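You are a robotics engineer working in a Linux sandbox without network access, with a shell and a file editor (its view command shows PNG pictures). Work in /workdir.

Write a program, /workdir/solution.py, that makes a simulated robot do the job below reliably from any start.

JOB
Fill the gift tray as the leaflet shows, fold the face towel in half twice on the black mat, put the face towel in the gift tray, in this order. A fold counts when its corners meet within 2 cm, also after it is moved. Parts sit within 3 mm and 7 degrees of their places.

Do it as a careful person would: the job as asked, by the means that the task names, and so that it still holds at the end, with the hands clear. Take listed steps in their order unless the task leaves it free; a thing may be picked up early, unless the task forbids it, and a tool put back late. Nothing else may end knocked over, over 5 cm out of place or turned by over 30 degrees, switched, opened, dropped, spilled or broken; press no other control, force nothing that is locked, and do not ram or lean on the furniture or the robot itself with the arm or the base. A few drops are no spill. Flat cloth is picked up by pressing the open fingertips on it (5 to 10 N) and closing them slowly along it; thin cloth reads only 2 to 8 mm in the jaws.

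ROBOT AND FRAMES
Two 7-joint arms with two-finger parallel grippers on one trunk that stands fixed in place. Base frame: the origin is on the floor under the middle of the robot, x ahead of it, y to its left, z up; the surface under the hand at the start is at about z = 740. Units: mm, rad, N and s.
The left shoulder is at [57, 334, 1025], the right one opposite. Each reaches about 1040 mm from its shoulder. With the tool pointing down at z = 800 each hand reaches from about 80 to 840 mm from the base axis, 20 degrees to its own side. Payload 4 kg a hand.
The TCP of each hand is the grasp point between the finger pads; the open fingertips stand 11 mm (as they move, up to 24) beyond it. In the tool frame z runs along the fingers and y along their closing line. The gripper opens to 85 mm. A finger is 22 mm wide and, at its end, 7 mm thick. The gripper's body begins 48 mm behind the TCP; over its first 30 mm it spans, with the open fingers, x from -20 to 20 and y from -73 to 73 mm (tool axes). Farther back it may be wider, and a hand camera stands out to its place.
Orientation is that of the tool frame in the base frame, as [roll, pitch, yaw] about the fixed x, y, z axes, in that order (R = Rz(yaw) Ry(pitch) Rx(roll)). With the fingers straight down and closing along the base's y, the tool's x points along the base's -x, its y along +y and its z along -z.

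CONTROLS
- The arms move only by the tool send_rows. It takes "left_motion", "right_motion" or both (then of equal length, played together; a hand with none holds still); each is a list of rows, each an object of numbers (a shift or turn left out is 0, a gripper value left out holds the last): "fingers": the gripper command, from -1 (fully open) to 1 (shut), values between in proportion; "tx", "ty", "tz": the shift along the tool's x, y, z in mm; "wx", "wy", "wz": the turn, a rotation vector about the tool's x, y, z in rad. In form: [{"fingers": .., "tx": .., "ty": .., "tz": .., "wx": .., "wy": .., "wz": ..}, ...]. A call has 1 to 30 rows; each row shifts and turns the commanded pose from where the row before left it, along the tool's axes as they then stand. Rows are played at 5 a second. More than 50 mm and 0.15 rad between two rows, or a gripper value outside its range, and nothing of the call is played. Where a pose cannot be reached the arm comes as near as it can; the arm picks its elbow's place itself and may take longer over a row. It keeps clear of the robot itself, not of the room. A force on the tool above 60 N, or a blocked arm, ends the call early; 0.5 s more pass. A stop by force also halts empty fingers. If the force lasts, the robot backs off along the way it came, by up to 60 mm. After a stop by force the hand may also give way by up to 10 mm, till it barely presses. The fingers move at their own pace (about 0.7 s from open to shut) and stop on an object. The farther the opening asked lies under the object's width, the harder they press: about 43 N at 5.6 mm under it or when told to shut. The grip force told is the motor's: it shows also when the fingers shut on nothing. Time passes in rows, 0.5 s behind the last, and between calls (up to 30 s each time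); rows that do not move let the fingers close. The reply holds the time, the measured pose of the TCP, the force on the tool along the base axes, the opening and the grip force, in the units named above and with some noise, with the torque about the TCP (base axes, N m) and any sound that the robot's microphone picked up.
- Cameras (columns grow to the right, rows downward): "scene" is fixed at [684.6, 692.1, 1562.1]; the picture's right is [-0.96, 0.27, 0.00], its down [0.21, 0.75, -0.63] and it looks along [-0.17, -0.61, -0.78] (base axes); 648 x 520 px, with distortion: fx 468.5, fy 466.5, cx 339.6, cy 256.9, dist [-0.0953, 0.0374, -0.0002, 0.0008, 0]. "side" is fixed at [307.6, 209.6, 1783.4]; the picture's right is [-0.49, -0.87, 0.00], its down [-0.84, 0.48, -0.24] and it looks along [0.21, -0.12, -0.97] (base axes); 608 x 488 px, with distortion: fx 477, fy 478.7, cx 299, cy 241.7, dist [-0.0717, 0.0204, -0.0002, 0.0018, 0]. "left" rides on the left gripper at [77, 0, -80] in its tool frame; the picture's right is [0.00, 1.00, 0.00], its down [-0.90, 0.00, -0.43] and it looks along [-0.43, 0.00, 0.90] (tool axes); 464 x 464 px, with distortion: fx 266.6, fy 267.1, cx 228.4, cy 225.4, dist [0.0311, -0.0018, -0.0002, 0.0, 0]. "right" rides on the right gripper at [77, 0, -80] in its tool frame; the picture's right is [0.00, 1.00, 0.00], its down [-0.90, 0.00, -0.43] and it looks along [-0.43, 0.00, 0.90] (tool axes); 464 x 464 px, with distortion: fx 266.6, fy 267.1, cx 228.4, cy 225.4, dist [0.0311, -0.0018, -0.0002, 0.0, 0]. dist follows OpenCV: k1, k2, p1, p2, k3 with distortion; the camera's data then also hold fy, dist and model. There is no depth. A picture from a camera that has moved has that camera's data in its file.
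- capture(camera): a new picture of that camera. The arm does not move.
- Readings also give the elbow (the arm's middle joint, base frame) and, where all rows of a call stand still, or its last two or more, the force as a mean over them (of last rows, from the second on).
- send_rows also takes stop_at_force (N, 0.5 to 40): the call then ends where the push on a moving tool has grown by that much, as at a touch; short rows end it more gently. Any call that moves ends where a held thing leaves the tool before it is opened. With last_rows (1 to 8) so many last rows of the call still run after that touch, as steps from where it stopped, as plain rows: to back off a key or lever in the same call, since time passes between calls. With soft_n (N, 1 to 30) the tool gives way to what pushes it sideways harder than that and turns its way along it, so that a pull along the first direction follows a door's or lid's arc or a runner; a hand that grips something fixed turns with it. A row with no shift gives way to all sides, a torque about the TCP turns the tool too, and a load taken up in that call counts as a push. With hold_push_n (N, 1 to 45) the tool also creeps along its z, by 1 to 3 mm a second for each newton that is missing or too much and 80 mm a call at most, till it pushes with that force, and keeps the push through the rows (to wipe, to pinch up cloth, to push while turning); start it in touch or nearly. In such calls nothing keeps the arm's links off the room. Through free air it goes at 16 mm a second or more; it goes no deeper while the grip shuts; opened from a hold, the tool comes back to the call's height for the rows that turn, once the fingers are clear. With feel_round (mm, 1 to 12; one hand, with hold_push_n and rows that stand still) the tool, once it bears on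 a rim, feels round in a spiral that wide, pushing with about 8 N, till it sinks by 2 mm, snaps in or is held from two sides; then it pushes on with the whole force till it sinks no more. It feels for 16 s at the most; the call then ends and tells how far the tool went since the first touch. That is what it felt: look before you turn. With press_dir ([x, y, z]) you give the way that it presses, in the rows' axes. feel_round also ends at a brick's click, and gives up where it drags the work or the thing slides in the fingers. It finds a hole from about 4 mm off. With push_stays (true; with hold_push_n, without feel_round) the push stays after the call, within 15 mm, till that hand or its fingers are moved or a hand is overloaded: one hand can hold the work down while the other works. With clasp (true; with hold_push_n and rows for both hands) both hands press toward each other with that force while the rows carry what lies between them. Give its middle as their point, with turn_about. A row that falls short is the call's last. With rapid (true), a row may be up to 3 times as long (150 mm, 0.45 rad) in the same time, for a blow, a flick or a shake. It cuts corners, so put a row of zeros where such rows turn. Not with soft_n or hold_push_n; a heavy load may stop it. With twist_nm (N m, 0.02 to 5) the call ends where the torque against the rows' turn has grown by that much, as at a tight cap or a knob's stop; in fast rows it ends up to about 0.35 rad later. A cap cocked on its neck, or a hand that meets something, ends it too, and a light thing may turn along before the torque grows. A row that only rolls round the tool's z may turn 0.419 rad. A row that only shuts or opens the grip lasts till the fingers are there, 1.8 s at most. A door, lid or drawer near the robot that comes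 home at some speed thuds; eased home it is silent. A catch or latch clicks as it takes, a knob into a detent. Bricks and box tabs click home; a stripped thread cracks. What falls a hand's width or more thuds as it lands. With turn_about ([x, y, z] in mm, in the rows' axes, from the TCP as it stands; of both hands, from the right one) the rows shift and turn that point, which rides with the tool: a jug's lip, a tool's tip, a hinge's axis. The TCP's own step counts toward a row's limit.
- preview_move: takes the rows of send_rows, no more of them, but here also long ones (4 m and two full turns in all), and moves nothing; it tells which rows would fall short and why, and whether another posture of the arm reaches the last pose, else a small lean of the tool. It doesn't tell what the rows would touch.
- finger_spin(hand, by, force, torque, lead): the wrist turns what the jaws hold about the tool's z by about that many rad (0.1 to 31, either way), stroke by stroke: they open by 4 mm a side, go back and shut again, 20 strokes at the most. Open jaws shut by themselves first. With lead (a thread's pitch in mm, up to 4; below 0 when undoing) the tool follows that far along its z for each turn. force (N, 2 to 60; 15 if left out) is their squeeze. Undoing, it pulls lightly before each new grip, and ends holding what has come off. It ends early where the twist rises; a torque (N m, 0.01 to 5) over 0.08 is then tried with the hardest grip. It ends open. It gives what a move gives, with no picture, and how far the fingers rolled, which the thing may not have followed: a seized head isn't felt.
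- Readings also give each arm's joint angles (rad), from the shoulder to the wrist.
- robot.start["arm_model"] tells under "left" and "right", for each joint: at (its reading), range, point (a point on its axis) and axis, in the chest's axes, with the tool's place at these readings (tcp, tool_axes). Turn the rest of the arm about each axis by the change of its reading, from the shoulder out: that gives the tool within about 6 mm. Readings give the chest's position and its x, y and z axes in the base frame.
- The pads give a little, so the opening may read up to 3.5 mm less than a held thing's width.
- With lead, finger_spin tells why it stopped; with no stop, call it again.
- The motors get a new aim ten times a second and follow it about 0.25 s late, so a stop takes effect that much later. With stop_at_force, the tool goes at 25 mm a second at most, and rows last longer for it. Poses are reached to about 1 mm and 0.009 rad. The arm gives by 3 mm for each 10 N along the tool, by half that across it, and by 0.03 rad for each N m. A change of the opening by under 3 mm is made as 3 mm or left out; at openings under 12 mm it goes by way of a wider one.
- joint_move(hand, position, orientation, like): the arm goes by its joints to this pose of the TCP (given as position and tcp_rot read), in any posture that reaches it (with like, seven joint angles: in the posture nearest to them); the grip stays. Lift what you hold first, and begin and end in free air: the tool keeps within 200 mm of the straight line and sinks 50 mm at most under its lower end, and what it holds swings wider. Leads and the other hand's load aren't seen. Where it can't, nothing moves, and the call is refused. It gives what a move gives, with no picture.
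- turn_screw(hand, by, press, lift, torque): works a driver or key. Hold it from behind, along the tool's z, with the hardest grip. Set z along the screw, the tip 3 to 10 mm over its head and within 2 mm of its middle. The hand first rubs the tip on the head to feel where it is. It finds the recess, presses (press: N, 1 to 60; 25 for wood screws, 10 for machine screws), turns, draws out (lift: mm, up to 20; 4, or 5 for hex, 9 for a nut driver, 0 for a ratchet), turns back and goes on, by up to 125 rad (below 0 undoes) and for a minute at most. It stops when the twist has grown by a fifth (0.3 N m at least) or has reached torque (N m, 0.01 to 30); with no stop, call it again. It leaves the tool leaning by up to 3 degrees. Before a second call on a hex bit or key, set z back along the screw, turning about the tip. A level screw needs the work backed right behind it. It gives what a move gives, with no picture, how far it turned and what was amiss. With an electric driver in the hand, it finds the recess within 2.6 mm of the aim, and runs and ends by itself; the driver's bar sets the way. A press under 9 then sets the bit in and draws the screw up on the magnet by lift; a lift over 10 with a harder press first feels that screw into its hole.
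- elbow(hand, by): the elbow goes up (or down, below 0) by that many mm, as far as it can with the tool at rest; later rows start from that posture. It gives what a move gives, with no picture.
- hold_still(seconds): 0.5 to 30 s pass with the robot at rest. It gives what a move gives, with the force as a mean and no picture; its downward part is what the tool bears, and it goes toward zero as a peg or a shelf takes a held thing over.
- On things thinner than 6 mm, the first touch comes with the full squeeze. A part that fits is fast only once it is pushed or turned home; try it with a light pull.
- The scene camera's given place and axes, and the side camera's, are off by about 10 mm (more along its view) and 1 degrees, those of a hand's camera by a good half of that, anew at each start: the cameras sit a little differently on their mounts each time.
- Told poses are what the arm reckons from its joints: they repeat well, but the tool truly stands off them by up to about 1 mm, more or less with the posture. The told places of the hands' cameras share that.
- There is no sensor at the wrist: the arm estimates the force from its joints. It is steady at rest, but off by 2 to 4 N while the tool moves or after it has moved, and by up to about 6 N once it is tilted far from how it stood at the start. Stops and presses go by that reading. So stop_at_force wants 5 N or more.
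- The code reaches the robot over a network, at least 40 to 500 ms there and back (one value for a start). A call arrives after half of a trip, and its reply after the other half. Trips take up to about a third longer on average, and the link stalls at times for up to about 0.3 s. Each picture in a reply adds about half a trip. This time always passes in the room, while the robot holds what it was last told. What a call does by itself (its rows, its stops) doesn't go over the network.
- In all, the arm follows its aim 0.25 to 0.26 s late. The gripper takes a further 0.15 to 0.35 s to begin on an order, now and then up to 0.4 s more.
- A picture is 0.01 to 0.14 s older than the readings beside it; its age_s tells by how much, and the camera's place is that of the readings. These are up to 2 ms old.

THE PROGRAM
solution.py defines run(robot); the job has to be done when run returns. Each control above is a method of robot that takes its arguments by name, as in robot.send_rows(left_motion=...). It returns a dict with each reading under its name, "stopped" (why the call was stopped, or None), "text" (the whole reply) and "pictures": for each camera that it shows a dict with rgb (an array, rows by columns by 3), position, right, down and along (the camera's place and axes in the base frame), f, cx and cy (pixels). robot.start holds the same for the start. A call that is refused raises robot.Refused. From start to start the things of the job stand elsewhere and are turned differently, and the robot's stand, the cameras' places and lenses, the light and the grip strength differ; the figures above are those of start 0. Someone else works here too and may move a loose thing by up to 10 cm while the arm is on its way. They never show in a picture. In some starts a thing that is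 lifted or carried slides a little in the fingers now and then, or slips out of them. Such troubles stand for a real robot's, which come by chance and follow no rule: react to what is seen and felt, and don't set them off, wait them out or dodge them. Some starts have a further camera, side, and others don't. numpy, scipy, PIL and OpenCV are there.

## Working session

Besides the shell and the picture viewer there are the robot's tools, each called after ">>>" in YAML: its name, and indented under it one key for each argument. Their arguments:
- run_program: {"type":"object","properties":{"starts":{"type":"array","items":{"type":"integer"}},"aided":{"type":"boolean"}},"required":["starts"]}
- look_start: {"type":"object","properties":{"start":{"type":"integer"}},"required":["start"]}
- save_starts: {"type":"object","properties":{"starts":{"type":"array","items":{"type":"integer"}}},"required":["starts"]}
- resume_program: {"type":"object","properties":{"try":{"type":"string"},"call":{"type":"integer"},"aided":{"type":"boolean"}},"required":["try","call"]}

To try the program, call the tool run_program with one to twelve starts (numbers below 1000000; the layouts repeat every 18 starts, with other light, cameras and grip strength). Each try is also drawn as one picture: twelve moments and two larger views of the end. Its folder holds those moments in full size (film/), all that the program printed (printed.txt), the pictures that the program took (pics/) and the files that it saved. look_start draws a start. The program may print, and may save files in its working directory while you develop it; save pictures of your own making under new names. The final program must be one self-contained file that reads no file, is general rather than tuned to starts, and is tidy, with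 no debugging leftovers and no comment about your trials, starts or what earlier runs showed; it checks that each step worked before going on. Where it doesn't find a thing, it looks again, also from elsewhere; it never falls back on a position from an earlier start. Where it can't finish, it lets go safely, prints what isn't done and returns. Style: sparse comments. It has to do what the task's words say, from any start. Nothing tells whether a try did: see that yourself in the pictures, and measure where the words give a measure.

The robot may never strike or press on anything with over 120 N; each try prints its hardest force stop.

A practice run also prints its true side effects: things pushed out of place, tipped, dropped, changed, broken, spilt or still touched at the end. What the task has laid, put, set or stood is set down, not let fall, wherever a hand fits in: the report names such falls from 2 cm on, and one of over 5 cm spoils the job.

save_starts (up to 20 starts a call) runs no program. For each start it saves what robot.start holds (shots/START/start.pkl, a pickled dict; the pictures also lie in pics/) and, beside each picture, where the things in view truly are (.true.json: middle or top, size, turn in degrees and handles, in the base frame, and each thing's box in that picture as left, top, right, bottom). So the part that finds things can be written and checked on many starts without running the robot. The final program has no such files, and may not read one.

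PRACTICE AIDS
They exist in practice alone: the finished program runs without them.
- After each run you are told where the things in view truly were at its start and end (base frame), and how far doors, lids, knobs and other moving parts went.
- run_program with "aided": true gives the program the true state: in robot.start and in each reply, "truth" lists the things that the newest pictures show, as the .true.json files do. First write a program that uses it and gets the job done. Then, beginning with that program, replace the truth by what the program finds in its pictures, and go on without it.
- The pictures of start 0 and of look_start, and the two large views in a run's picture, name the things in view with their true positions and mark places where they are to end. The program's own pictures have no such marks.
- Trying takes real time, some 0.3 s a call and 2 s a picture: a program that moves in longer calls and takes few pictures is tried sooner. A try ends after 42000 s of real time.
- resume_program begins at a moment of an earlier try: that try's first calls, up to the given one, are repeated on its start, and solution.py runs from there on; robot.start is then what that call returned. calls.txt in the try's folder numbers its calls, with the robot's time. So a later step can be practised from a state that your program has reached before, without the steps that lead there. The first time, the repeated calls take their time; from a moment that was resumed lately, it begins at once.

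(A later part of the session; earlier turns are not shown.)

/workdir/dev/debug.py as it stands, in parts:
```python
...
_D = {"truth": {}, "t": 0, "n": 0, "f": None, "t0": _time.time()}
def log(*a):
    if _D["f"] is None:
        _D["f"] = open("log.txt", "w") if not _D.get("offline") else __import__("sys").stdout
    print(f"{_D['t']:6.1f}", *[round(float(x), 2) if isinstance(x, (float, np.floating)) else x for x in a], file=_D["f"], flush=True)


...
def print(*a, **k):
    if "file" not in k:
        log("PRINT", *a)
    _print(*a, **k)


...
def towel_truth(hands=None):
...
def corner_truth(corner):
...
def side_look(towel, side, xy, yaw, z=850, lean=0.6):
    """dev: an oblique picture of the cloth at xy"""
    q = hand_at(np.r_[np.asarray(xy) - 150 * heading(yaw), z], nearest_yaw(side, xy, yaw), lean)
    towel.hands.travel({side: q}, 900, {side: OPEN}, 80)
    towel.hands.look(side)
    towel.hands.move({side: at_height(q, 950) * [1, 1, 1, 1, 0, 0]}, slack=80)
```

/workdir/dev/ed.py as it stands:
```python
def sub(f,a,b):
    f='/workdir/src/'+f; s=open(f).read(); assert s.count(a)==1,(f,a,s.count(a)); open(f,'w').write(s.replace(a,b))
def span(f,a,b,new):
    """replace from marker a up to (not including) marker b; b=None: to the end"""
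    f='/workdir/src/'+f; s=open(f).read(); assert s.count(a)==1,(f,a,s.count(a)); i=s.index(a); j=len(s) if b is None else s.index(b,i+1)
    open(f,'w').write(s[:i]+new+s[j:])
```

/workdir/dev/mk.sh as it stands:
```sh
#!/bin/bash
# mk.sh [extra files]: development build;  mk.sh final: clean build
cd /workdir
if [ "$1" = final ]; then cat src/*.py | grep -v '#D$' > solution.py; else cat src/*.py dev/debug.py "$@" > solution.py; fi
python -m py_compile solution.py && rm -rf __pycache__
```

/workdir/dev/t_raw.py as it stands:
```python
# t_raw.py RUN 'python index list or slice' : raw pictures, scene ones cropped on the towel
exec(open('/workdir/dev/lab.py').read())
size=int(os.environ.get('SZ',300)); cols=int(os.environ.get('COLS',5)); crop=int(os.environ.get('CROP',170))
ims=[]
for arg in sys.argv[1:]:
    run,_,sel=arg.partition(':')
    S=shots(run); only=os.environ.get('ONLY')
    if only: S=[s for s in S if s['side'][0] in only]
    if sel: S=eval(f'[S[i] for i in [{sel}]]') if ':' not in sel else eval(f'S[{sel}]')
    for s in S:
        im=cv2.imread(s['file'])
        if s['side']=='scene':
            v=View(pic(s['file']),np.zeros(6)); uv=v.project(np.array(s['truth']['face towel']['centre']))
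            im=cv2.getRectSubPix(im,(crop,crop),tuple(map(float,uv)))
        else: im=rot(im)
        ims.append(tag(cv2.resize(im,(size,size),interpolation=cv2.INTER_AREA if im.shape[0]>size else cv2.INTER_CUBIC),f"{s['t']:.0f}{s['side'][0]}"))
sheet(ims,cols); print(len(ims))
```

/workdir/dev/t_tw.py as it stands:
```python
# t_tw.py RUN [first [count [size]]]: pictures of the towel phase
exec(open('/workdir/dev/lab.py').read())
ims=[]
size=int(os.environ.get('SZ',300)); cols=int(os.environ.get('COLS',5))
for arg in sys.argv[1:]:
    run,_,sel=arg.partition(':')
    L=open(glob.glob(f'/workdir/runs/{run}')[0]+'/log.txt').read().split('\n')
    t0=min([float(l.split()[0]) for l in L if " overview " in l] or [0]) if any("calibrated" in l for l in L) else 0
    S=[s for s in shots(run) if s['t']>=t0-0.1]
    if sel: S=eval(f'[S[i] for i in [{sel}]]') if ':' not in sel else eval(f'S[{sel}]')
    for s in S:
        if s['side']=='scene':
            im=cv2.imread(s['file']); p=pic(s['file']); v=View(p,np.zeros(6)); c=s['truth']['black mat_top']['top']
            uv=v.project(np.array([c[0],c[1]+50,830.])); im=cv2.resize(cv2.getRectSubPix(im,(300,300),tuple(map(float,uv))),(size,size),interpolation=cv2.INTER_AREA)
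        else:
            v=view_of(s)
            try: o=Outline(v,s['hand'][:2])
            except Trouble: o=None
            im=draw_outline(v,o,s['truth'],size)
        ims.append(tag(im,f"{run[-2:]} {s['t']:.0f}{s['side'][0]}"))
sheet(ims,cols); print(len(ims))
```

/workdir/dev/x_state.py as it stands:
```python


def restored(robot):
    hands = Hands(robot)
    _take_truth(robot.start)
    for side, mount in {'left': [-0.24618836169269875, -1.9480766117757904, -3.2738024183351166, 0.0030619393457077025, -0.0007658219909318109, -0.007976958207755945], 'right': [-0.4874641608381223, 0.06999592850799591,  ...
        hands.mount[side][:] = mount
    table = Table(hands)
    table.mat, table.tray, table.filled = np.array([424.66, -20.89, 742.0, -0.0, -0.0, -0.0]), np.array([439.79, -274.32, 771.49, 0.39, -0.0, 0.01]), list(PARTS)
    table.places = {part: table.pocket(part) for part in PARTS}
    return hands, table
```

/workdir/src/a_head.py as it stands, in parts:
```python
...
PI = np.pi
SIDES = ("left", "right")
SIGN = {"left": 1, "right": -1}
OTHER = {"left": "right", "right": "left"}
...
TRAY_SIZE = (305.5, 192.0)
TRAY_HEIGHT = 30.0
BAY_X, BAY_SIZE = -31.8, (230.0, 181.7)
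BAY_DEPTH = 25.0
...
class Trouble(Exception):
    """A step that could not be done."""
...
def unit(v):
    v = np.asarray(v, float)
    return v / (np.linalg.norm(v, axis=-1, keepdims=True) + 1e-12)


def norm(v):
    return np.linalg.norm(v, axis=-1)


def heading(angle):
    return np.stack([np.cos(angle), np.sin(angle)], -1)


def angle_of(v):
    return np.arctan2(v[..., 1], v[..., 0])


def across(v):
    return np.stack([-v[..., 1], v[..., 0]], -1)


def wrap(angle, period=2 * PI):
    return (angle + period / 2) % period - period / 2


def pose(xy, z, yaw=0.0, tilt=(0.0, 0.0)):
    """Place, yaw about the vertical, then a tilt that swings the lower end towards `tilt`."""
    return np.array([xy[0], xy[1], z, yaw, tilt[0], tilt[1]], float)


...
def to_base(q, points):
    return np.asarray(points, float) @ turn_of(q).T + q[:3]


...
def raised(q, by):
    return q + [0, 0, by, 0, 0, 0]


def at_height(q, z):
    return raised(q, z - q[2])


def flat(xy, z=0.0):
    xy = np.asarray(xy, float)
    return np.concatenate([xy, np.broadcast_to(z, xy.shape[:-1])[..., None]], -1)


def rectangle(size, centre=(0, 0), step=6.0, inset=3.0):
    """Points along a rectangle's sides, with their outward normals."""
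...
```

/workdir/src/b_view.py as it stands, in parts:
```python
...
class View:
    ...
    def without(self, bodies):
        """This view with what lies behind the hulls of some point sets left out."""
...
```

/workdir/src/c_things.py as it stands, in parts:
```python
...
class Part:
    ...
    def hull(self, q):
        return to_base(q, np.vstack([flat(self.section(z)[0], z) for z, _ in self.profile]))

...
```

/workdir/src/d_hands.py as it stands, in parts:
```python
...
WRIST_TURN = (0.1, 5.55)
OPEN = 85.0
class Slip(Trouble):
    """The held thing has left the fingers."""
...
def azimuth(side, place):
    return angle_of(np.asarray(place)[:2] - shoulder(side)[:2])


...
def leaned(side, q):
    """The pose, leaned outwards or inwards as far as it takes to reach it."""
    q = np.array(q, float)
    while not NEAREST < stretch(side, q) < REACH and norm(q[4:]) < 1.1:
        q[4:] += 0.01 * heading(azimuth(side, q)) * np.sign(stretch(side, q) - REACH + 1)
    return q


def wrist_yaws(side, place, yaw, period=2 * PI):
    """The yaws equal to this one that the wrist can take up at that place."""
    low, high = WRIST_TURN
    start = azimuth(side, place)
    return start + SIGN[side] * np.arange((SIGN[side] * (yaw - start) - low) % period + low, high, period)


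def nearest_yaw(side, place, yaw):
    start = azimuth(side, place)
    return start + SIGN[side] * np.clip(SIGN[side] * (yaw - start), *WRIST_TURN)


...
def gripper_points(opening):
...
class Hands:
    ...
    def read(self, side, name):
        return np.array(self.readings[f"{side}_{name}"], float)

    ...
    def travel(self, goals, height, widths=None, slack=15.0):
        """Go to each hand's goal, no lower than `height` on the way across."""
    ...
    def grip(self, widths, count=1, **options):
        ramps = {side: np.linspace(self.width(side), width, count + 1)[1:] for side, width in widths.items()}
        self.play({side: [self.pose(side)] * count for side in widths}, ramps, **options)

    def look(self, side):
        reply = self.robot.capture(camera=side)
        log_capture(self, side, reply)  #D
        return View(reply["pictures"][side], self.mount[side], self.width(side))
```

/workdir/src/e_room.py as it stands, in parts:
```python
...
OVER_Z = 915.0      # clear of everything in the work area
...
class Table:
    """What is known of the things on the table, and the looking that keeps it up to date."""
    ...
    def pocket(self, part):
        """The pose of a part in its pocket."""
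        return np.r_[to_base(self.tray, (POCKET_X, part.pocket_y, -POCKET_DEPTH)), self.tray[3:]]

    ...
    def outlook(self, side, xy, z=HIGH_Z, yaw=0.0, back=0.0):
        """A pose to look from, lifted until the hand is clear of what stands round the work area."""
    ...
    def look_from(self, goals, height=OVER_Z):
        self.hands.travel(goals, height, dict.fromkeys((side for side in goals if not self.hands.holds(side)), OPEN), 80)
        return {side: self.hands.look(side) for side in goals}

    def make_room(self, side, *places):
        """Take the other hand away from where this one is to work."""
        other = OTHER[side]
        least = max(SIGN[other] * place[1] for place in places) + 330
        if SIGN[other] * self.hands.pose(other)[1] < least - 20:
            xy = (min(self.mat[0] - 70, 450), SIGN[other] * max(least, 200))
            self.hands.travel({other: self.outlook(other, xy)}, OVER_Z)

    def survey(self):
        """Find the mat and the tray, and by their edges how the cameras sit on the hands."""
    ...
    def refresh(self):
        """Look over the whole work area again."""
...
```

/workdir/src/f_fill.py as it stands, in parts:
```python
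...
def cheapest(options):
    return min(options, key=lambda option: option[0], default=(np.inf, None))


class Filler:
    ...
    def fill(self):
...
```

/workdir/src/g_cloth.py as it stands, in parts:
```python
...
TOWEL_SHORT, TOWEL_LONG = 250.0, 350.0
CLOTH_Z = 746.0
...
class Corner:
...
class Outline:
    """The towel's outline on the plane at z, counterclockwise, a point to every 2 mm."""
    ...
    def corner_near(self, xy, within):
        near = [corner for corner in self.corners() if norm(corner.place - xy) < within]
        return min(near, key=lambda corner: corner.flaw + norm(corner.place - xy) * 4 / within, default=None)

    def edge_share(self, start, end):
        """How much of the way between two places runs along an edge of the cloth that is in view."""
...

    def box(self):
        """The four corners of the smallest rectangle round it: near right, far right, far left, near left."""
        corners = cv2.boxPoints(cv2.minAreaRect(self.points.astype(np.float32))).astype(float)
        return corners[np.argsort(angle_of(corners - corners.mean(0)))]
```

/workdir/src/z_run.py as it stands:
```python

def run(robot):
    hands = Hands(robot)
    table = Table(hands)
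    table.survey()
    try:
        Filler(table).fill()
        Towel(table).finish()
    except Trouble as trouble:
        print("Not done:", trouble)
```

```bash
cd /workdir && python - <<'E'
exec(open('/workdir/dev/ed.py').read())
span('g_cloth.py','    def box(self):',None,'''    def box(self):
        """The four corners of the smallest rectangle round it: near right, far right, far left, near left."""
        corners = cv2.boxPoints(cv2.minAreaRect(self.points.astype(np.float32))).astype(float)
        return corners[np.argsort(angle_of(corners - corners.mean(0)))]

    def axes(self):
        """The directions of its box, away from the robot and to the left, and its size along them."""
        box = self.box()
        sides = np.array([box[1] - box[0], box[3] - box[0]])
        return unit(sides), norm(sides)

    def reach(self, origin, way, within=12.0):
        """How far the cloth reaches from a place in a direction; NaN if its edge there is not in view."""
        offsets = self.points[self.seen] - origin
        ahead = offsets[np.abs(offsets @ across(way)) < within] @ way
        ahead = ahead[ahead > max(ahead.max(initial=0) - 8, 10)]
        return np.median(ahead) if len(ahead) > 3 else np.nan

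    def width(self, origin, way):
        return self.reach(origin, way) + self.reach(origin, -way)
''')
open('/workdir/src/h_towel.py','w').write('''

# ---------------------------------------------------------------- holding cloth

PINCH_Z = 768.5     # of the TCP, with the fingertips on one layer
HANG_Z = 1190.0
LAYER = 5.5
DEPTH = 14.0        # of a pinch from the edge that the jaws close across
INSET = 20.0        # of a pinch from the corner


@dataclass(frozen=True)
class Pinch:
    place: np.ndarray
    ridge: np.ndarray       # the jaws close across this direction
    opening: float = 36.0
    layers: int = 1
    tilt: tuple = (0.0, 0.0)


def corner_pinches(corner):
    """The ways to take a corner: across either of its edges, or across its tip if that is folded."""
    if corner.angle < 1.15:
        return [Pinch(corner.place + 30 * corner.inward, corner.inward, 44.0)]
    ridges = {sense: heading(angle_of(corner.inward) + sense * min(corner.angle, 2.0) / 2) for sense in (1, -1)}
    return [Pinch(corner.place + INSET * ridge - sense * DEPTH * across(ridge), ridge) for sense, ridge in ridges.items()]


class Cloth:
    """Looking at the towel, and taking, moving and letting go of it."""

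    def __init__(self, table):
        self.table, self.hands = table, table.hands
        self.trail = {}     # for each hand that holds cloth, the angle from its yaw to where the cloth runs

    def outline(self, side, z=CLOTH_Z):
        table = self.table
        tray = to_base(table.tray, np.array(list(product((-0.5, 0.5), (-0.5, 0.5), (-1, 0)))) * (*TRAY_SIZE, TRAY_HEIGHT))
        hidden = [tray] + [part.hull(q) for part, q in table.places.items()]
        hidden += [to_base(self.hands.pose(other), gripper_points(10)[:-24]) for other in self.trail if other != side]
        return Outline(self.hands.look(side).without(hidden), table.mat[:2] + (0, 80), z)

    def overview(self, xy, height=1140.0, z=CLOTH_Z):
        """The outline from the left hand, which goes over xy."""
        goal = self.table.outlook("left", xy, height)
        if not self.trail:
            self.table.make_room("left", goal, xy - (0, 100))
        self.hands.travel({"left": goal}, OVER_Z, {"left": OPEN}, 80)
        outline = self.outline("left", z)
        log("overview", outline.area, outline.box().round().astype(int).tolist(), outline.corners()[:5], towel_truth())  #D
        return outline

    def pinch_pose(self, side, pinch):
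        """(cost, pose), if it may be with the camera over the ridge."""
        options = []
        for yaw in wrist_yaws(side, pinch.place, angle_of(pinch.ridge), PI):
            q = pose(pinch.place, PINCH_Z, yaw, pinch.tilt)
            q = leaned(side, q)
            q[:2] -= 22 * q[4:]
            gap = self.table.gap(to_base(q, gripper_points(pinch.opening))).min()
            uneven = abs((q[4:] - pinch.tilt) @ across(pinch.ridge))
            options.append((max(8 - gap, 0) + 3 * (heading(yaw) @ pinch.ridge > 0) + 30 * uneven, q))
        return cheapest(options)

    def pinch(self, side, pinch):
        hands, q = self.hands, self.pinch_pose(side, pinch)[1]
        over = raised(q, 16 + 8 * pinch.layers)
        hands.move({side: [at_height(q, max(850, min(hands.pose(side)[2], 880))), over]}, {side: pinch.opening})
        if not hands.move({side: raised(q, -14)}, step=4, stop_at_force=5):
            raise Trouble("the fingers found no towel")
        touch = hands.pose(side)  #D
        hands.grip({side: 0}, int(pinch.opening / 3.6), hold_push_n=7)
        log("   pinch", side, touch[:3], touch[4:], hands.pose(side)[2], "w", hands.width(side), hands.read(side, "grip_force"))  #D
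        self.trail[side] = wrap(angle_of(pinch.ridge) - q[3])
        if hands.width(side) < 1.5:
            raise Trouble("the fingers did not get hold of the towel")

    def corner_pinch(self, side, corner, along):
        """(cost, pinch) for a corner; `along` is the edge to be held, or None."""
        options = []
        for pinch in corner_pinches(corner):
            off = 0 if along is None else np.arccos(np.clip(pinch.ridge @ along, -1, 1))
            if along is not None and off < 0.25 and corner.angle > 1.15:
                pinch = replace(pinch, ridge=along)
            liked = pinch.ridge @ (0, -SIGN[side])
            options.append((self.pinch_pose(side, pinch)[0] + 40 * off - liked, pinch))
        return cheapest(options)

    def take_corner(self, side, corner, along=None):
        """Look at a corner from close by, and pinch it."""
        q = self.pinch_pose(side, self.corner_pinch(side, corner, along)[1])[1]
        self.hands.travel({side: at_height(q, 880)}, 880, {side: OPEN})
        close = self.outline(side).corner_near(corner.place, 25)
        log("corner", side, corner, close, corner_truth(close or corner))  #D
        if close is None:
            raise Trouble("the towel's corner is not where it was")
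        self.pinch(side, self.corner_pinch(side, close, along)[1])
        self.trail[side] = wrap(angle_of(close.inward if along is None else along) - self.hands.pose(side)[3])

    def holding(self, side, xy, z, inward):
        """The pose that holds the cloth at xy with the cloth leaving the fingers in that direction."""
        near = self.hands.pose(side)[3] if len(self.trail) > 1 else azimuth(side, xy) + SIGN[side] * np.mean(WRIST_TURN)
        q = pose(xy, z, nearest_yaw(side, xy, near + wrap(angle_of(np.asarray(inward, float)) - self.trail[side] - near)))
        while q[2] < OVER_Z and self.table.gap(to_base(leaned(side, q), gripper_points(45))).min() < 5:
            q = raised(q, 5)
        return q

    def both(self, centre, span, z):
        """Poses for both hands side by side, with the cloth running from one to the other."""
        return {side: self.holding(side, np.add(centre, (0, SIGN[side] * span / 2)), z, (0, -SIGN[side]))
                for side in SIDES}

    def span(self):
        return norm(self.hands.pose("left")[:3] - self.hands.pose("right")[:3])

    def move(self, goals, step=30.0, **options):
        touched = self.hands.move(goals, step=step, **options)
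        if any(self.hands.width(side) < 1.5 for side in self.trail):
            raise Slip("it slipped out of the fingers")
        return touched

    def sweep(self, stops, step=25.0):
        self.move({side: [stop[side] for stop in stops] for side in stops[0]}, step)

    def release(self, *sides):
        hands = self.hands
        openings = {side: hands.width(side) + 40 for side in sides}
        for side in sides:
            self.trail.pop(side, None)
        hands.grip(openings, 9)
        hands.move({side: raised(hands.pose(side), 36) for side in sides}, step=10)
        hands.move({side: raised(hands.pose(side), 80) for side in sides})

    def let_go(self):
        """After a step has failed: lay down on the mat what the hands still hold, and lift them."""
        hands, centre = self.hands, self.table.mat[:2] + (0, 90)
        for side in [side for side in self.trail if hands.width(side) < 1.5]:
            self.release(side)
        if any(hands.pose(side)[2] > 880 for side in self.trail):
            stops = [(centre + (90, 0), max(hands.pose(side)[2] for side in self.trail)), (centre - (140, 0), PINCH_Z + 28)]
            if len(self.trail) > 1:
                self.sweep([self.both(xy, self.span(), z) for xy, z in stops])
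            else:
                side, = self.trail
                self.table.make_room(side, centre)
                self.sweep([{side: self.holding(side, xy, z, (1, 0))} for xy, z in stops])
        if self.trail:
            self.release(*self.trail)


# ---------------------------------------------------------------- spreading the towel out

class Spreader:
    def __init__(self, cloth):
        self.cloth, self.table, self.hands = cloth, cloth.table, cloth.hands
        self.tried = []

    def right_edge(self):
        """The least y at which the towel and the hands keep clear of the tray."""
        table = self.table
        tray = to_base(table.tray, flat(rectangle(TRAY_SIZE, inset=0)[0]))[:, 1].max()
        parts = max([part.hull(table.pocket(part))[:, 1].max() for part in table.filled], default=-np.inf)
        return max(table.mat[1] - TOWEL_LONG / 2, tray + 24, parts + 44)

    def middle(self):
        return np.array([self.table.mat[0], self.right_edge() + TOWEL_LONG / 2])

    def is_spread(self, outline):
        corners = [outline.corner_near(xy, 22) for xy in outline.box()]
        if any(corner is None for corner in corners):
            return False
        places = np.array([corner.place for corner in corners])
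        misses = norm(places - np.roll(places, -1, 0)) - [TOWEL_SHORT, TOWEL_LONG] * 2
        log("   flat?", corners, misses, outline.area / (TOWEL_LONG * TOWEL_SHORT), places.mean(0) - self.middle())  #D
        return (np.abs(misses).max() < 14 and max(corner.flaw for corner in corners) < 9
                and outline.area > 0.96 * TOWEL_LONG * TOWEL_SHORT and abs(outline.axes()[0][0, 1]) < 0.2
                and norm(places.mean(0) - self.middle()) < 55)

    def spread(self):
        """Bring the towel to lie flat on the mat, a long side towards the robot, and return its outline."""
        for _ in range(8):
            outline = self.cloth.overview(self.middle() - (35, 0))
            if not outline.seen.all():
                outline = self.cloth.overview(outline.centre - (35, 0), 1180)
            if self.is_spread(outline):
                return outline
            corners = self.long_side(outline) or self.long_side(self.lay_diagonal(outline))
            if corners:
                self.lay_flat(corners)
            self.cloth.let_go()
        raise Trouble("it does not come to lie flat")

    def loose_corner(self, outline):
        """The corner that looks most like one of the towel's own, and has not just been tried."""
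        def cost(corner):
            again = sum(norm(corner.place - place) < 20 for place in self.tried[-3:])
            return (corner.flaw - norm(corner.place - outline.centre) / 12 + 6 * again
                    + self.cloth.corner_pinch("left", corner, None)[0] / 2)

        corner = min(outline.corners(), key=cost, default=None)
        if corner is None:
            raise Trouble("it shows no corner")
        self.tried.append(corner.place)
        return corner

    def trail_out(self):
        """Hang the towel from the left hand and draw it along the table.

        Returns the corner at its tail, and whether it is long enough to be held by the opposite one.
        """
        cloth, table, way = self.cloth, self.table, unit((-0.35, 1))
        start = np.array([table.mat[0] + 25, max(self.right_edge() + 10, table.mat[1] - 60)])
        table.make_room("left", start)
        cloth.move({"left": [raised(self.hands.pose("left"), 60), cloth.holding("left", start, HANG_Z, -way)]})
        cloth.move({"left": cloth.holding("left", start + 400 * way, 965, -way)}, 22)
        self.hands.travel({"right": table.outlook("right", start + 70 * way, 960)}, 960, {"right": OPEN})
        outline = cloth.outline("right")
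        tip = outline.points[np.argmin(outline.points @ way)]
        log("tail", tip, (tip - start) @ way, outline.corner_near(tip, 25), towel_truth())  #D
        return outline.corner_near(tip, 25) or Corner(tip, way, 9.0), (tip - start) @ way < 105

    def lay_diagonal(self, outline):
        """Get hold of two opposite corners and lay the towel down between them; the right hand keeps its hold."""
        cloth, table, hands = self.cloth, self.table, self.hands
        corner = self.loose_corner(outline)
        for _ in range(3):
            table.make_room("left", corner.place)
            cloth.take_corner("left", corner)
            corner, opposite = self.trail_out()
            if opposite:
                break
            cloth.move({"left": at_height(hands.pose("left") - [0, 40, 0, 0, 0, 0], PINCH_Z + 45)}, 22)
            cloth.release("left")
        else:
            raise Trouble("its corners do not come apart")
        cloth.take_corner("right", corner)
        span = np.hypot(TOWEL_LONG, TOWEL_SHORT) - 2 * np.hypot(INSET, DEPTH)
        y = min(self.right_edge() + 34 + span, table.mat[1] + 305) - span / 2
        front, middle, back = (np.array([table.mat[0] + x, y]) for x in (-175, -35, 115))
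        cloth.move({"right": raised(hands.pose("right"), 40)})
        cloth.sweep([cloth.both(middle, span - 70, 1010)])
        cloth.move(cloth.both(middle, span, 1010), 4, stop_at_force=6)
        span = cloth.span()
        log("diagonal", span, *[hands.read(side, "ft_force") for side in SIDES], towel_truth(hands))  #D
        cloth.sweep([cloth.both(front, span, 1000), cloth.both(back, span, PINCH_Z + 8)])
        cloth.release("left")
        return cloth.overview(back + (-140, 60), 1060)

    def long_side(self, outline):
        """For each hand a corner of a long side that nothing covers, or None."""
        corners = [corner for corner in outline.corners() if corner.flaw < 14]
        for side, trail in self.cloth.trail.items():
            q = self.hands.pose(side)
            corners.append(Corner(q[:2] - INSET * heading(q[3] + trail), heading(q[3] + trail), 0.0, held_by=side))
        options = []
        for left, right in permutations(corners, 2):
            way = left.place - right.place
            if way[1] > 150 and (off := abs(norm(way) - TOWEL_LONG)) < 28:
                share = outline.edge_share(left.place, right.place)
                log("   side", left, right, off, share)  #D
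                if share > 0.7:
                    options.append(((left.flaw + right.flaw) / 60 + off / 150 - share, {"left": left, "right": right}))
        return cheapest(options)[1]

    def lay_flat(self, corners):
        """Take a long side by its corners and draw the towel out on the mat towards the robot."""
        cloth, hands, middle = self.cloth, self.hands, self.middle()
        if "right" in cloth.trail and not corners["right"].held_by:
            cloth.release("right")
        for side in SIDES:
            if side not in cloth.trail:
                cloth.take_corner(side, corners[side], unit(corners[OTHER[side]].place - corners[side].place))
        cloth.move({side: raised(hands.pose(side), 50) for side in SIDES})
        cloth.sweep([cloth.both(middle + (100, 0), 280, 1050)])
        cloth.move(cloth.both(middle + (100, 0), TOWEL_LONG - 2 * INSET + 2, 1050), 4, stop_at_force=6)
        span = cloth.span()
        log("edge", span, *[hands.read(side, "ft_force") for side in SIDES], towel_truth(hands))  #D
        cloth.sweep([cloth.both(middle + (x, 0), span, z) for x, z in ((165, 1010), (-85, 800), (-115, PINCH_Z + 5))])
        cloth.release(*SIDES)
''')
open('/workdir/src/i_fold.py','w').write('''

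# ---------------------------------------------------------------- folding the towel

STRIP_WIDTH = 133.0     # folded once, as a hand that holds it down sees it
UNROLL = 41.0           # how far beyond the fingers a held edge comes to lie


def shifted(q, xy):
    return q + np.r_[xy, 0, 0, 0, 0]


def arc(start, end, height):
    return [raised(start + (end - start) * (1 - np.cos(angle)) / 2, height * np.sin(angle))
            for angle in np.linspace(0.5, PI, 8)]


class Folder:
    def __init__(self, table):
        self.table, self.hands, self.cloth = table, table.hands, Cloth(table)
        self.spreader = Spreader(self.cloth)

    def finish(self):
        self.table.refresh()
        self.table.cloth = np.zeros((0, 2))
        for _ in range(6):
            try:
                strip = self.first_fold(self.spreader.spread())
                self.put_in_tray(self.second_fold(strip))
                return
            except Trouble as trouble:
                print("face towel:", trouble)
                self.cloth.let_go()
        raise Trouble("the face towel does not lie folded in the tray")

    def creep(self, back, misses):
        """Bring the held edge on until misses() tells that it is where it belongs."""
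        for _ in range(3):
            left = {side: np.clip(np.nan_to_num(miss), -25, 30) for side, miss in misses().items()}
            log("   creep", left, towel_truth())  #D
            if max(map(abs, left.values())) < 4:
                return
            here = {side: self.hands.pose(side) for side in left}
            there = {side: shifted(here[side], -miss * back) for side, miss in left.items()}
            self.cloth.sweep([{side: raised((here[side] + there[side]) / 2, 16) for side in left}, there], 8)

    def first_fold(self, outline):
        """Bring the far corners onto the near ones, and return the outline."""
        cloth, hands = self.cloth, self.hands
        (back, left), _ = outline.axes()
        for side, xy in zip(SIDES, outline.box()[[2, 1]]):
            cloth.take_corner(side, outline.corner_near(xy, 22), -SIGN[side] * left)
        left = unit(hands.pose("left")[:2] - hands.pose("right")[:2])
        back = -across(left)
        taut = {side: shifted(at_height(hands.pose(side), PINCH_Z + 13), 10 * back) for side in SIDES}
        cloth.move(taut, 8)
        cloth.move({side: arc(q, shifted(q, (UNROLL + 32 - TOWEL_SHORT) * back), 78) for side, q in taut.items()}, 15)

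        def misses():
            return {side: 2 * (cloth.outline(side).width(hands.pose(side)[:2] - 18 * SIGN[side] * left, back) - STRIP_WIDTH)
                    for side in SIDES}

        self.creep(back, misses)
        centre = (hands.pose("left")[:2] + hands.pose("right")[:2]) / 2 + 25 * back
        log("folding", hands.pose("left")[:3], hands.pose("right")[:3])  #D
        cloth.release(*SIDES)
        strip = cloth.overview(centre + (50, 0), 1000, 750)
        (back, left), size = strip.axes()
        widths = np.array([strip.width(strip.centre + y * left, back) for y in (-140, 0, 140)])
        log("STRIP", size, widths, fold_truth())  #D
        return strip

    def second_fold(self, strip):
        """Bring the left end onto the right one, and return the outline."""
        cloth, hands = self.cloth, self.hands
        (back, left), _ = strip.axes()
        open_edge = strip.centre - strip.reach(strip.centre, -back, 150) * back
        line = open_edge + 52 * back
        pinch = Pinch(line + (strip.reach(line, left) - 16) * left, -back, 44.0, 2, 0.1 * -left)
        corner = open_edge - strip.reach(line, -left) * left
        hands.travel({"left": at_height(cloth.pinch_pose("left", pinch)[1], 880)}, 880)
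        cloth.pinch("left", pinch)
        log("   pinched", towel_truth(hands))  #D

        def path(corner):
            return arc(start, pose(corner + 52 * back + (UNROLL + 10) * left, PINCH_Z + 26, start[3]), 112)

        start = hands.pose("left")
        cloth.move({"left": path(corner + 14 * left)[:5]}, 18)
        seen = cloth.outline("left").corner_near(corner + 14 * left, 25)
        log("   lower corner", corner, seen, towel_truth())  #D
        cloth.move({"left": path(seen.place if seen else corner + 14 * left)[5:]}, 15)
        self.creep(left, lambda: {"left": cloth.outline("left", 749).reach(hands.pose("left")[:2] - 20 * heading(start[3]), -left) - UNROLL})
        log("folding", hands.pose("left")[:3])  #D
        centre = hands.pose("left")[:2] + 50 * left + 12 * back
        cloth.release("left")
        packet = cloth.overview(centre + (50, 0), 980, 756)
        log("PACKET", packet.axes()[1], fold_truth())  #D
        return packet

    def put_in_tray(self, packet):
        pass
''')
open('/workdir/src/z_run.py','w').write('''

def run(robot):
    hands = Hands(robot)
    table = Table(hands)
    try:
        table.survey()
        Filler(table).fill()
        Folder(table).finish()
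    except Trouble as trouble:
        print("Not done:", trouble)
''')
E
cat >> dev/debug.py <<'E'


def fold_truth():
    t = _D["truth"].get("face towel")
    if t is None:
        return ""
    c = np.array(t["own_corners"])
    d = norm(c[:, None, :2] - c[None, :, :2])
    return f"AB {d[0,1]:.0f} CD {d[2,3]:.0f} AD {d[0,3]:.0f} BC {d[1,2]:.0f} AC {d[0,2]:.0f} BD {d[1,3]:.0f} B-A {(c[1]-c[0]).astype(int)} C-D {(c[2]-c[3]).astype(int)} D-A {(c[3]-c[0]).astype(int)}"
E
cat > dev/x_t4.py <<'E'

def run(robot):
    hands, table = restored(robot)
    f = Folder(table)
    o = f.cloth.outline("left")
    log(f.spreader.is_spread(o))
    p = f.second_fold(f.first_fold(o))
    side_look(f.cloth, "left", p.box()[0], 0.5)
E
dev/mk.sh dev/x_state.py dev/x_t4.py
```

```text
(no output)
```

>>> resume_program:
  try: "015_start2"
  call: 286
  aided: true

```text
start 2: the program ran to its end; ended at 719 s after 48 calls; force stops 0; side effects: none; picture: runs/018_start2/film.png
truly, at the start (base frame, mm): gift tray middle [440.0, -274.0, 757.0], turned -68.0 degrees; face cream jar middle [258.0, 226.0, 762.0], turned 107.0 degrees; serum bottle middle [610.0, 88.0, 784.0], turned 80.0 degrees; wrapped soap middle [486.0, 246.0, 765.0], turned -91.0 degrees; lip balm middle [695.0, 143.0, 773.0], turned -59.0 degrees; roll-on perfume middle [684.0, 216.0, 780.0], turned -34.0 degrees; face towel middle [419.0, 46.0, 761.0], its own corners [[342.0, 9.0, 745.0], [441.0, -55.0, 748.0], [524.0, 168.0, 746.0], [299.0, 73.0, 745.0]], 36% lying open; black mat top [425.0, -20.0, 742.0], turned 90.0 degrees; gift tray top [410.0, -286.0, 746.0], turned 112.0 degrees; gift tray leaflet middle [768.0, -112.0, 873.0], turned -94.0 degrees; saddle hook middle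 [356.0, 385.0, 771.0], turned -90.0 degrees; rack post middle [505.0, 405.0, 818.0], turned 90.0 degrees; saddle hook middle [356.0, 430.0, 771.0], turned -90.0 degrees; beige foundation bottle middle [488.0, -555.0, 776.0], turned -90.0 degrees; cream foundation bottle middle [554.0, -555.0, 776.0], turned -90.0 degrees; hook holder middle [377.0, 430.0, 760.0], turned -90.0 degrees
truly, at the end (base frame, mm): gift tray middle [440.0, -274.0, 757.0], turned -68.0 degrees; face cream jar middle [525.0, -168.0, 777.0], turned -142.0 degrees; serum bottle middle [578.0, -300.0, 797.0], turned -138.0 degrees; wrapped soap middle [553.0, -237.0, 779.0], turned 113.0 degrees; lip balm middle [541.0, -209.0, 788.0], turned 35.0 degrees; roll-on perfume middle [564.0, -267.0, 794.0], turned -9.0 degrees; face towel middle [355.0, -5.0, 755.0], its own corners [[286.0, -90.0, 747.0], [299.0, -83.0, 752.0], [298.0, -94.0, 759.0], [283.0, -79.0, 765.0]], 27% lying open; black mat top [425.0, -20.0, 742.0], turned 90.0 degrees; gift tray top [410.0, -286.0, 746.0], turned 112.0 degrees; yellow nail polish middle [356.0, -555.0, 774.0], turned -90.0 degrees; blue nail polish middle [422.0, -555.0, 774.0], turned -90.0 degrees; lipstick cap middle [290.0, -555.0, 760.0], turned 90.0 degrees; beige foundation bottle middle [488.0, -555.0, 776.0], turned -90.0 degrees; lipstick cap middle [356.0, -620.0, 760.0], turned 90.0 degrees; teal nail polish middle [422.0, -620.0, 774.0], turned -90.0 degrees; lipstick cap middle [290.0, -620.0, 760.0], turned 90.0 degrees
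```

```bash
cd /workdir && cut -c1-300 runs/018_start2/log.txt
```

```text
 627.7    flat? [<280,-114 @64 f8.5>, <523,-112 @130 f1.8>, <527,250 @-132 f1.8>, <270,239 @-44 f2.3>] [-7.21 11.98  6.58  3.95] 1.02 [-24.6   -6.56]
 627.7 True
 631.3 corner left <527,250 @-132 f1.8> <526,253 @-130 f2.3> nearest C off [0. 1.] z 745.0
 639.4    pinch left [514.1 232.4 767. ] [ 0. -0.] 768.1 w 4.3 28.9
 642.2 corner right <523,-112 @130 f1.8> <521,-108 @129 f0.9> nearest B off [ 2. -6.] z 757.0
 651.0    pinch right [510.6 -86.4 768.8] [-0. -0.] 769.3 w 2.6 36.9
 657.9    creep {'left': np.float64(-3.5688923837203674), 'right': np.float64(22.520274069955462)} TRUE [[290,-105,747],[345,-95,772],[347,252,756],[299,253,743]] open 0.54 top 772.0 sides [61,347,50,358]
 660.6    creep {'left': np.float64(-5.355355137694801), 'right': np.float64(0.0)} TRUE [[286,-104,748],[322,-95,772],[351,252,757],[299,252,743]] open 0.53 top 772.0 sides [44,349,54,356]
 663.2    creep {'left': np.float64(-4.329716043412645), 'right': np.float64(0.0)} TRUE [[286,-104,747],[322,-95,772],[357,252,757],[299,252,743]] open 0.53 top 773.0 sides [45,349,60,356]
 665.8 folding [359.5 232.8 781.9] [321.5 -83.2 779.7]
 683.3 overview 48343.04 [[282, -109], [422, -114], [435, 258], [294, 263]] [<287,-105 @46 f0.9>, <293,250 @-44 f2.7>, <419,-115 @129 f3.3>, <419,257 @-131 f5.5>] TRUE [[288,-105,747],[300,-97,755],[302,248,753],[293,249,743]] open 0.53 top 761.0 sides [16,345,13,354]
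 683.3 STRIP [140.72 372.33] [132.19 139.27 128.05] AB 14 CD 9 AD 354 BC 345 AC 353 BD 346 B-A [12  8  8] C-D [ 9 -1 10] D-A [  5 354  -4]
 693.7    pinch left [346.4 237.3 766. ] [-0.01 -0.1 ] 768.8 w 9.2 37.2
 693.7    pinched TRUE [[286,-91,747],[299,-83,755],[309,244,773],[303,259,746]] open 0.49 top 773.0 sides [17,328,31,350]
 698.0    lower corner [ 283.07 -102.57] <285,-92 @46 f0.6> TRUE [[286,-91,747],[299,-83,755],[303,49,888],[297,65,867]] open 0.29 top 888.0 sides [17,187,27,197]
 701.1    creep {'left': np.float64(4.823708239462462)} TRUE [[286,-90,747],[299,-82,753],[302,-36,797],[294,-20,774]] open 0.26 top 802.0 sides [16,64,29,75]
 703.5    creep {'left': np.float64(0.7939518265219689)} TRUE [[286,-90,747],[299,-83,753],[301,-40,797],[294,-24,774]] open 0.26 top 801.0 sides [16,62,29,72]
 703.5 folding [338.5 -47.  794.2]
 712.2 overview 24563.2 [[277, -97], [420, -103], [429, 82], [286, 89]] [<415,-99 @135 f0.0>, <285,89 @-46 f2.8>, <281,-83 @29 f4.9>, <425,76 @-144 f5.1>] TRUE [[286,-90,747],[299,-83,752],[298,-94,759],[283,-79,765]] open 0.27 top 788.0 sides [16,13,22,21]
 712.2 PACKET [142.91 185.91] AB 15 CD 21 AD 11 BC 11 AC 13 BD 16 B-A [13  7  5] C-D [ 15 -15  -6] D-A [-3 11 18]
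 715.8 TEXT left hand out of reach, approached as far as the arm can: row 9 (row 9: the arm would meet the other arm; short by 7.0 mm and 0.017 rad)
```

```bash
cd /workdir && SZ=380 COLS=4 python dev/t_tw.py 018_start2:3,4,7,8,9,11,12,13,14,15
```

```text
10
```

View /workdir/view/a.png

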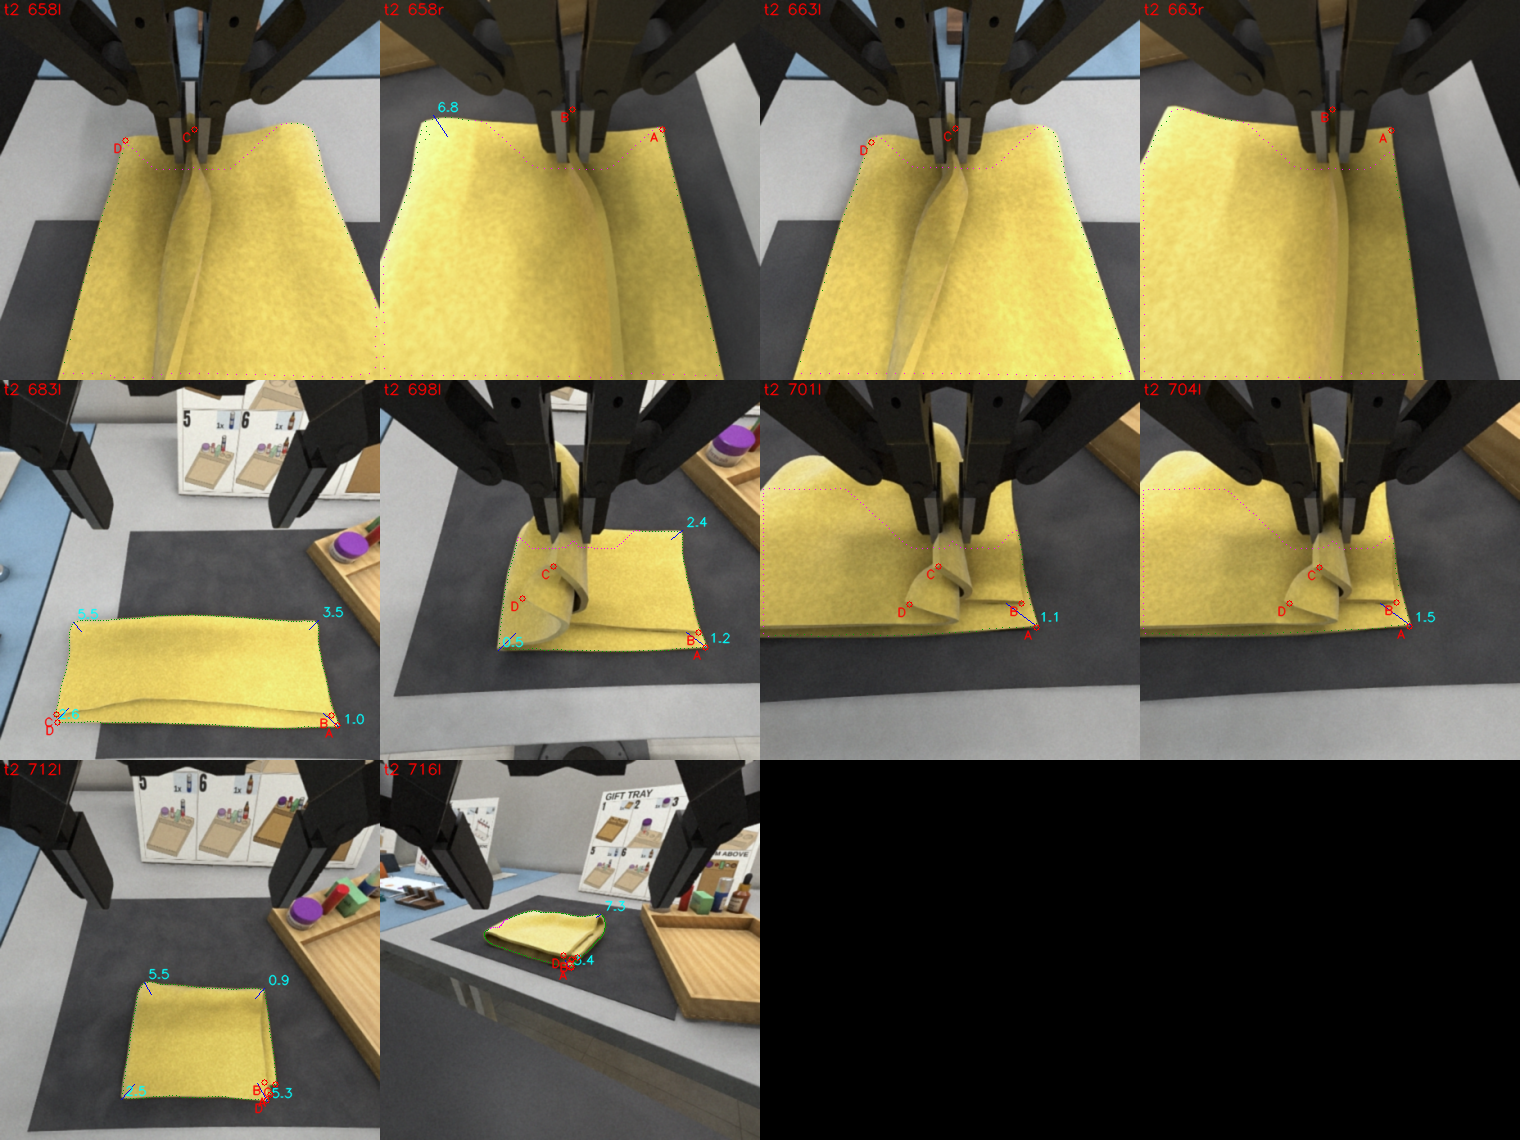

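```bash
cd /workdir && tail -6 runs/018_start2/calls.txt && python - <<'E'
exec(open('/workdir/dev/ed.py').read())
span('i_fold.py','    def put_in_tray(self, packet):',None,'''    def put_in_tray(self, packet, end=1, tilt=0.15, opening=56.0, depth=22.0):
        """Take the folded towel by one end, and lay it in the bay, the free end first."""
        cloth, hands, table = self.cloth, self.hands, self.table
        (back, left), _ = packet.axes()
        middle, out = packet.box().mean(0), end * left
        pinch = Pinch(middle + (packet.reach(middle, out) - depth) * out - 8 * back, -back, opening, 5, -tilt * out)
        table.make_room("right", pinch.place)
        hands.travel({"right": at_height(cloth.pinch_pose("right", pinch)[1], 880)}, 880)
        cloth.pinch("right", pinch)
        log("   pinched", towel_truth(hands), fold_truth())  #D
        start = hands.pose("right")
        cloth.move({"right": [shifted(raised(start, 150 * np.sin(angle)), -130 * (1 - np.cos(angle)) * out)
                              for angle in (0.4, 0.8, 1.2)] + [shifted(raised(start, 270), -110 * out)]}, 20)
        log("   hanging", towel_truth(hands), fold_truth())  #D
        ahead = heading(table.tray[3])
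        turn = wrap(angle_of(-ahead) - angle_of(out))
        bay = to_base(table.tray, (BAY_X, 0, -BAY_DEPTH))
        yaw = min(wrist_yaws("right", bay, start[3] + turn), key=lambda yaw: abs(yaw - start[3]))

        def over_bay(x, z):
            return pose(bay[:2] + x * ahead, bay[2] + 24 + z, yaw, tilt * ahead)

        cloth.move({"right": over_bay(70, 260)}, 25)
        cloth.move({"right": over_bay(70, 165)}, 20)
        log("   over", towel_truth(hands), fold_truth())  #D
        cloth.move({"right": [over_bay(85 - 140 * np.sin(angle), 14 + 135 * np.cos(angle)) for angle in np.linspace(0.3, PI / 2, 5)]}, 14)
        log("   laid", hands.read("right", "ft_force"), towel_truth(hands), fold_truth())  #D
        cloth.release("right")
        log("   done", towel_truth(hands), fold_truth())  #D
''')
E
cat > dev/x_t5.py <<'E'

def run(robot):
    hands, table = restored(robot)
    f = Folder(table)
    o = f.cloth.outline("left", 756)
    f.put_in_tray(o, *ARGS)
    bay = to_base(table.tray, (BAY_X, 0, -BAY_DEPTH))
    table.look_from({"right": table.outlook("right", bay[:2] + (50, 0), 980)})
ARGS = ()
E
dev/mk.sh dev/x_state.py dev/x_t5.py; grep -n "712" runs/018_start2/calls.txt
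```

```text
329 710.6 s send_rows
330 712.2 s send_rows
331 712.4 s capture
332 715.8 s send_rows
333 715.9 s capture
334 718.6 s send_rows
330:330 712.2 s send_rows
331:331 712.4 s capture
```

>>> resume_program:
  try: "018_start2"
  call: 330
  aided: true

```text
start 2: the program ran to its end; ended at 767 s after 22 calls; force stops 0; side effects: none; picture: runs/019_start2/film.png
truly, at the start (base frame, mm): gift tray middle [440.0, -274.0, 757.0], turned -68.0 degrees; face cream jar middle [258.0, 226.0, 762.0], turned 107.0 degrees; serum bottle middle [610.0, 88.0, 784.0], turned 80.0 degrees; wrapped soap middle [486.0, 246.0, 765.0], turned -91.0 degrees; lip balm middle [695.0, 143.0, 773.0], turned -59.0 degrees; roll-on perfume middle [684.0, 216.0, 780.0], turned -34.0 degrees; face towel middle [419.0, 46.0, 761.0], its own corners [[342.0, 9.0, 745.0], [441.0, -55.0, 748.0], [524.0, 168.0, 746.0], [299.0, 73.0, 745.0]], 36% lying open; black mat top [425.0, -20.0, 742.0], turned 90.0 degrees; gift tray top [410.0, -286.0, 746.0], turned 112.0 degrees; gift tray leaflet middle [768.0, -112.0, 873.0], turned -94.0 degrees; saddle hook middle [356.0, 385.0, 771.0], turned -90.0 degrees; rack post middle [505.0, 405.0, 818.0], turned 90.0 degrees; saddle hook middle [356.0, 430.0, 771.0], turned -90.0 degrees; beige foundation bottle middle [488.0, -555.0, 776.0], turned -90.0 degrees; cream foundation bottle middle [554.0, -555.0, 776.0], turned -90.0 degrees; hook holder middle [377.0, 430.0, 760.0], turned -90.0 degrees
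truly, at the end (base frame, mm): gift tray middle [440.0, -274.0, 757.0], turned -68.0 degrees; face cream jar middle [525.0, -168.0, 777.0], turned -142.0 degrees; serum bottle middle [578.0, -300.0, 797.0], turned -138.0 degrees; wrapped soap middle [553.0, -237.0, 779.0], turned 113.0 degrees; lip balm middle [541.0, -209.0, 788.0], turned 35.0 degrees; roll-on perfume middle [564.0, -267.0, 794.0], turned -9.0 degrees; face towel middle [391.0, -287.0, 761.0], its own corners [[472.0, -333.0, 751.0], [493.0, -310.0, 751.0], [494.0, -311.0, 758.0], [483.0, -329.0, 768.0]], 27% lying open; black mat top [425.0, -20.0, 742.0], turned 90.0 degrees; gift tray top [410.0, -286.0, 746.0], turned 112.0 degrees; saddle hook middle [356.0, 385.0, 771.0], turned -90.0 degrees; saddle hook middle [356.0, 430.0, 771.0], turned -90.0 degrees; saddle hook middle [356.0, 475.0, 771.0], turned -90.0 degrees; rack post middle [505.0, 405.0, 818.0], turned 90.0 degrees; hook holder middle [377.0, 430.0, 760.0], turned -90.0 degrees; rack post middle [505.0, 475.0, 818.0], turned 90.0 degrees; beige foundation bottle middle [488.0, -555.0, 776.0], turned -90.0 degrees
```

```bash
cd /workdir && cut -c1-300 runs/019_start2/log.txt; CROP=200 SZ=380 COLS=3 python dev/t_raw.py 019_start2:1:
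```

```text
 730.3    pinch right [348.9  67.7 769.4] [-0.01 -0.15] 776.2 w 10.6 34.0
 730.3    pinched TRUE [[284,-69,747],[297,-62,752],[296,-73,760],[282,-56,766]] open 0.24 top 792.0 sides [16,14,23,23] AB 15 CD 22 AD 13 BC 11 AC 13 BD 16 B-A [13  7  5] C-D [ 14 -17  -6] D-A [-2 13 19]
 734.6    hanging TRUE [[275,-26,858],[289,-45,868],[285,-59,885],[271,-60,907]] open 0.09 top 1051.0 sides [26,22,26,60] AB 24 CD 14 AD 34 BC 15 AC 34 BD 23 B-A [ 14 -19  10] C-D [ 14   1 -22] D-A [ -4 -34  49]
 745.0    over TRUE [[480,-327,752],[497,-315,765],[506,-306,775],[519,-313,796]] open 0.09 top 941.0 sides [25,16,26,60] AB 21 CD 15 AD 41 BC 13 AC 33 BD 22 B-A [17 12 13] C-D [-13   7 -21] D-A [39 14 44]
 749.9    laid [ 1.1 -2.3  7.2] TRUE [[468,-336,751],[489,-315,751],[490,-315,758],[478,-333,768]] open 0.22 top 803.0 sides [30,7,24,20] AB 30 CD 22 AD 10 BC 1 AC 30 BD 21 B-A [21 21  0] C-D [ 12  18 -10] D-A [10  3 17]
 757.9    done TRUE [[472,-333,751],[493,-310,751],[494,-311,758],[483,-329,768]] open 0.27 top 796.0 sides [31,7,23,21] AB 31 CD 21 AD 12 BC 1 AC 31 BD 21 B-A [21 23  0] C-D [ 11  18 -10] D-A [11  4 17]
6
```

View /workdir/view/a.png

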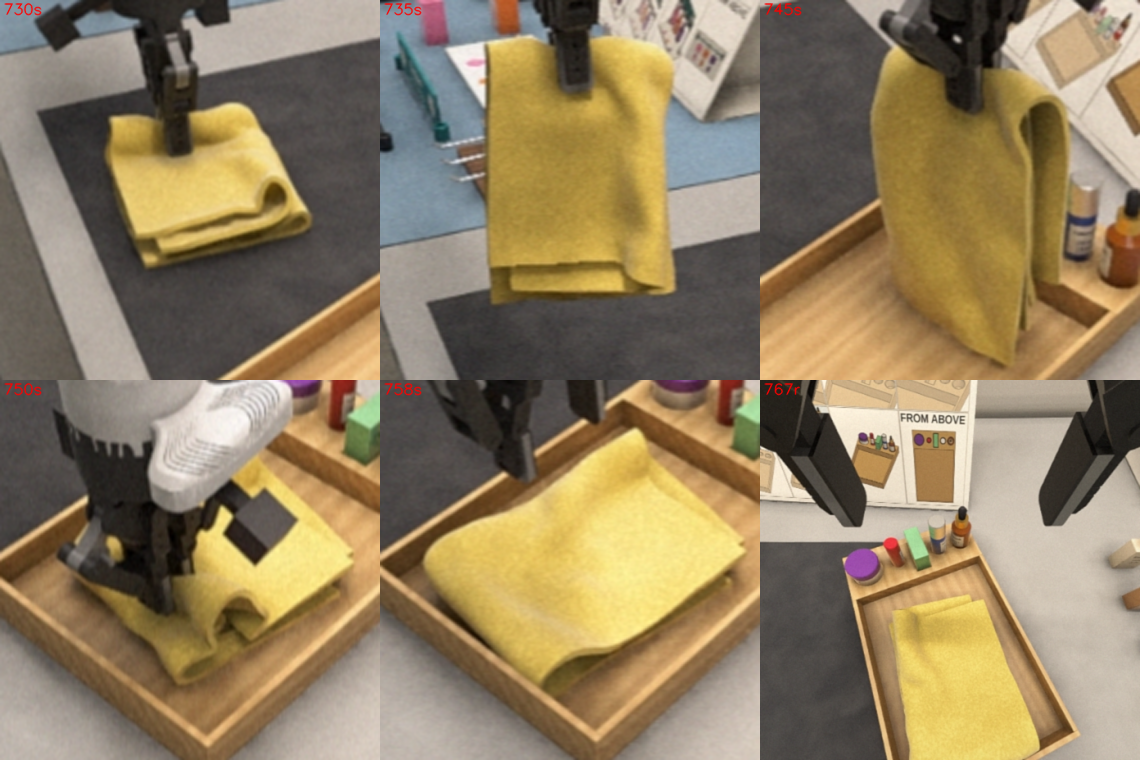

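```bash
cd /workdir && sed -i 's/^ARGS = .*/ARGS = (-1, 0.28, 56.0, 24.0)/' dev/x_t5.py && dev/mk.sh dev/x_state.py dev/x_t5.py
```

```text
(no output)
```

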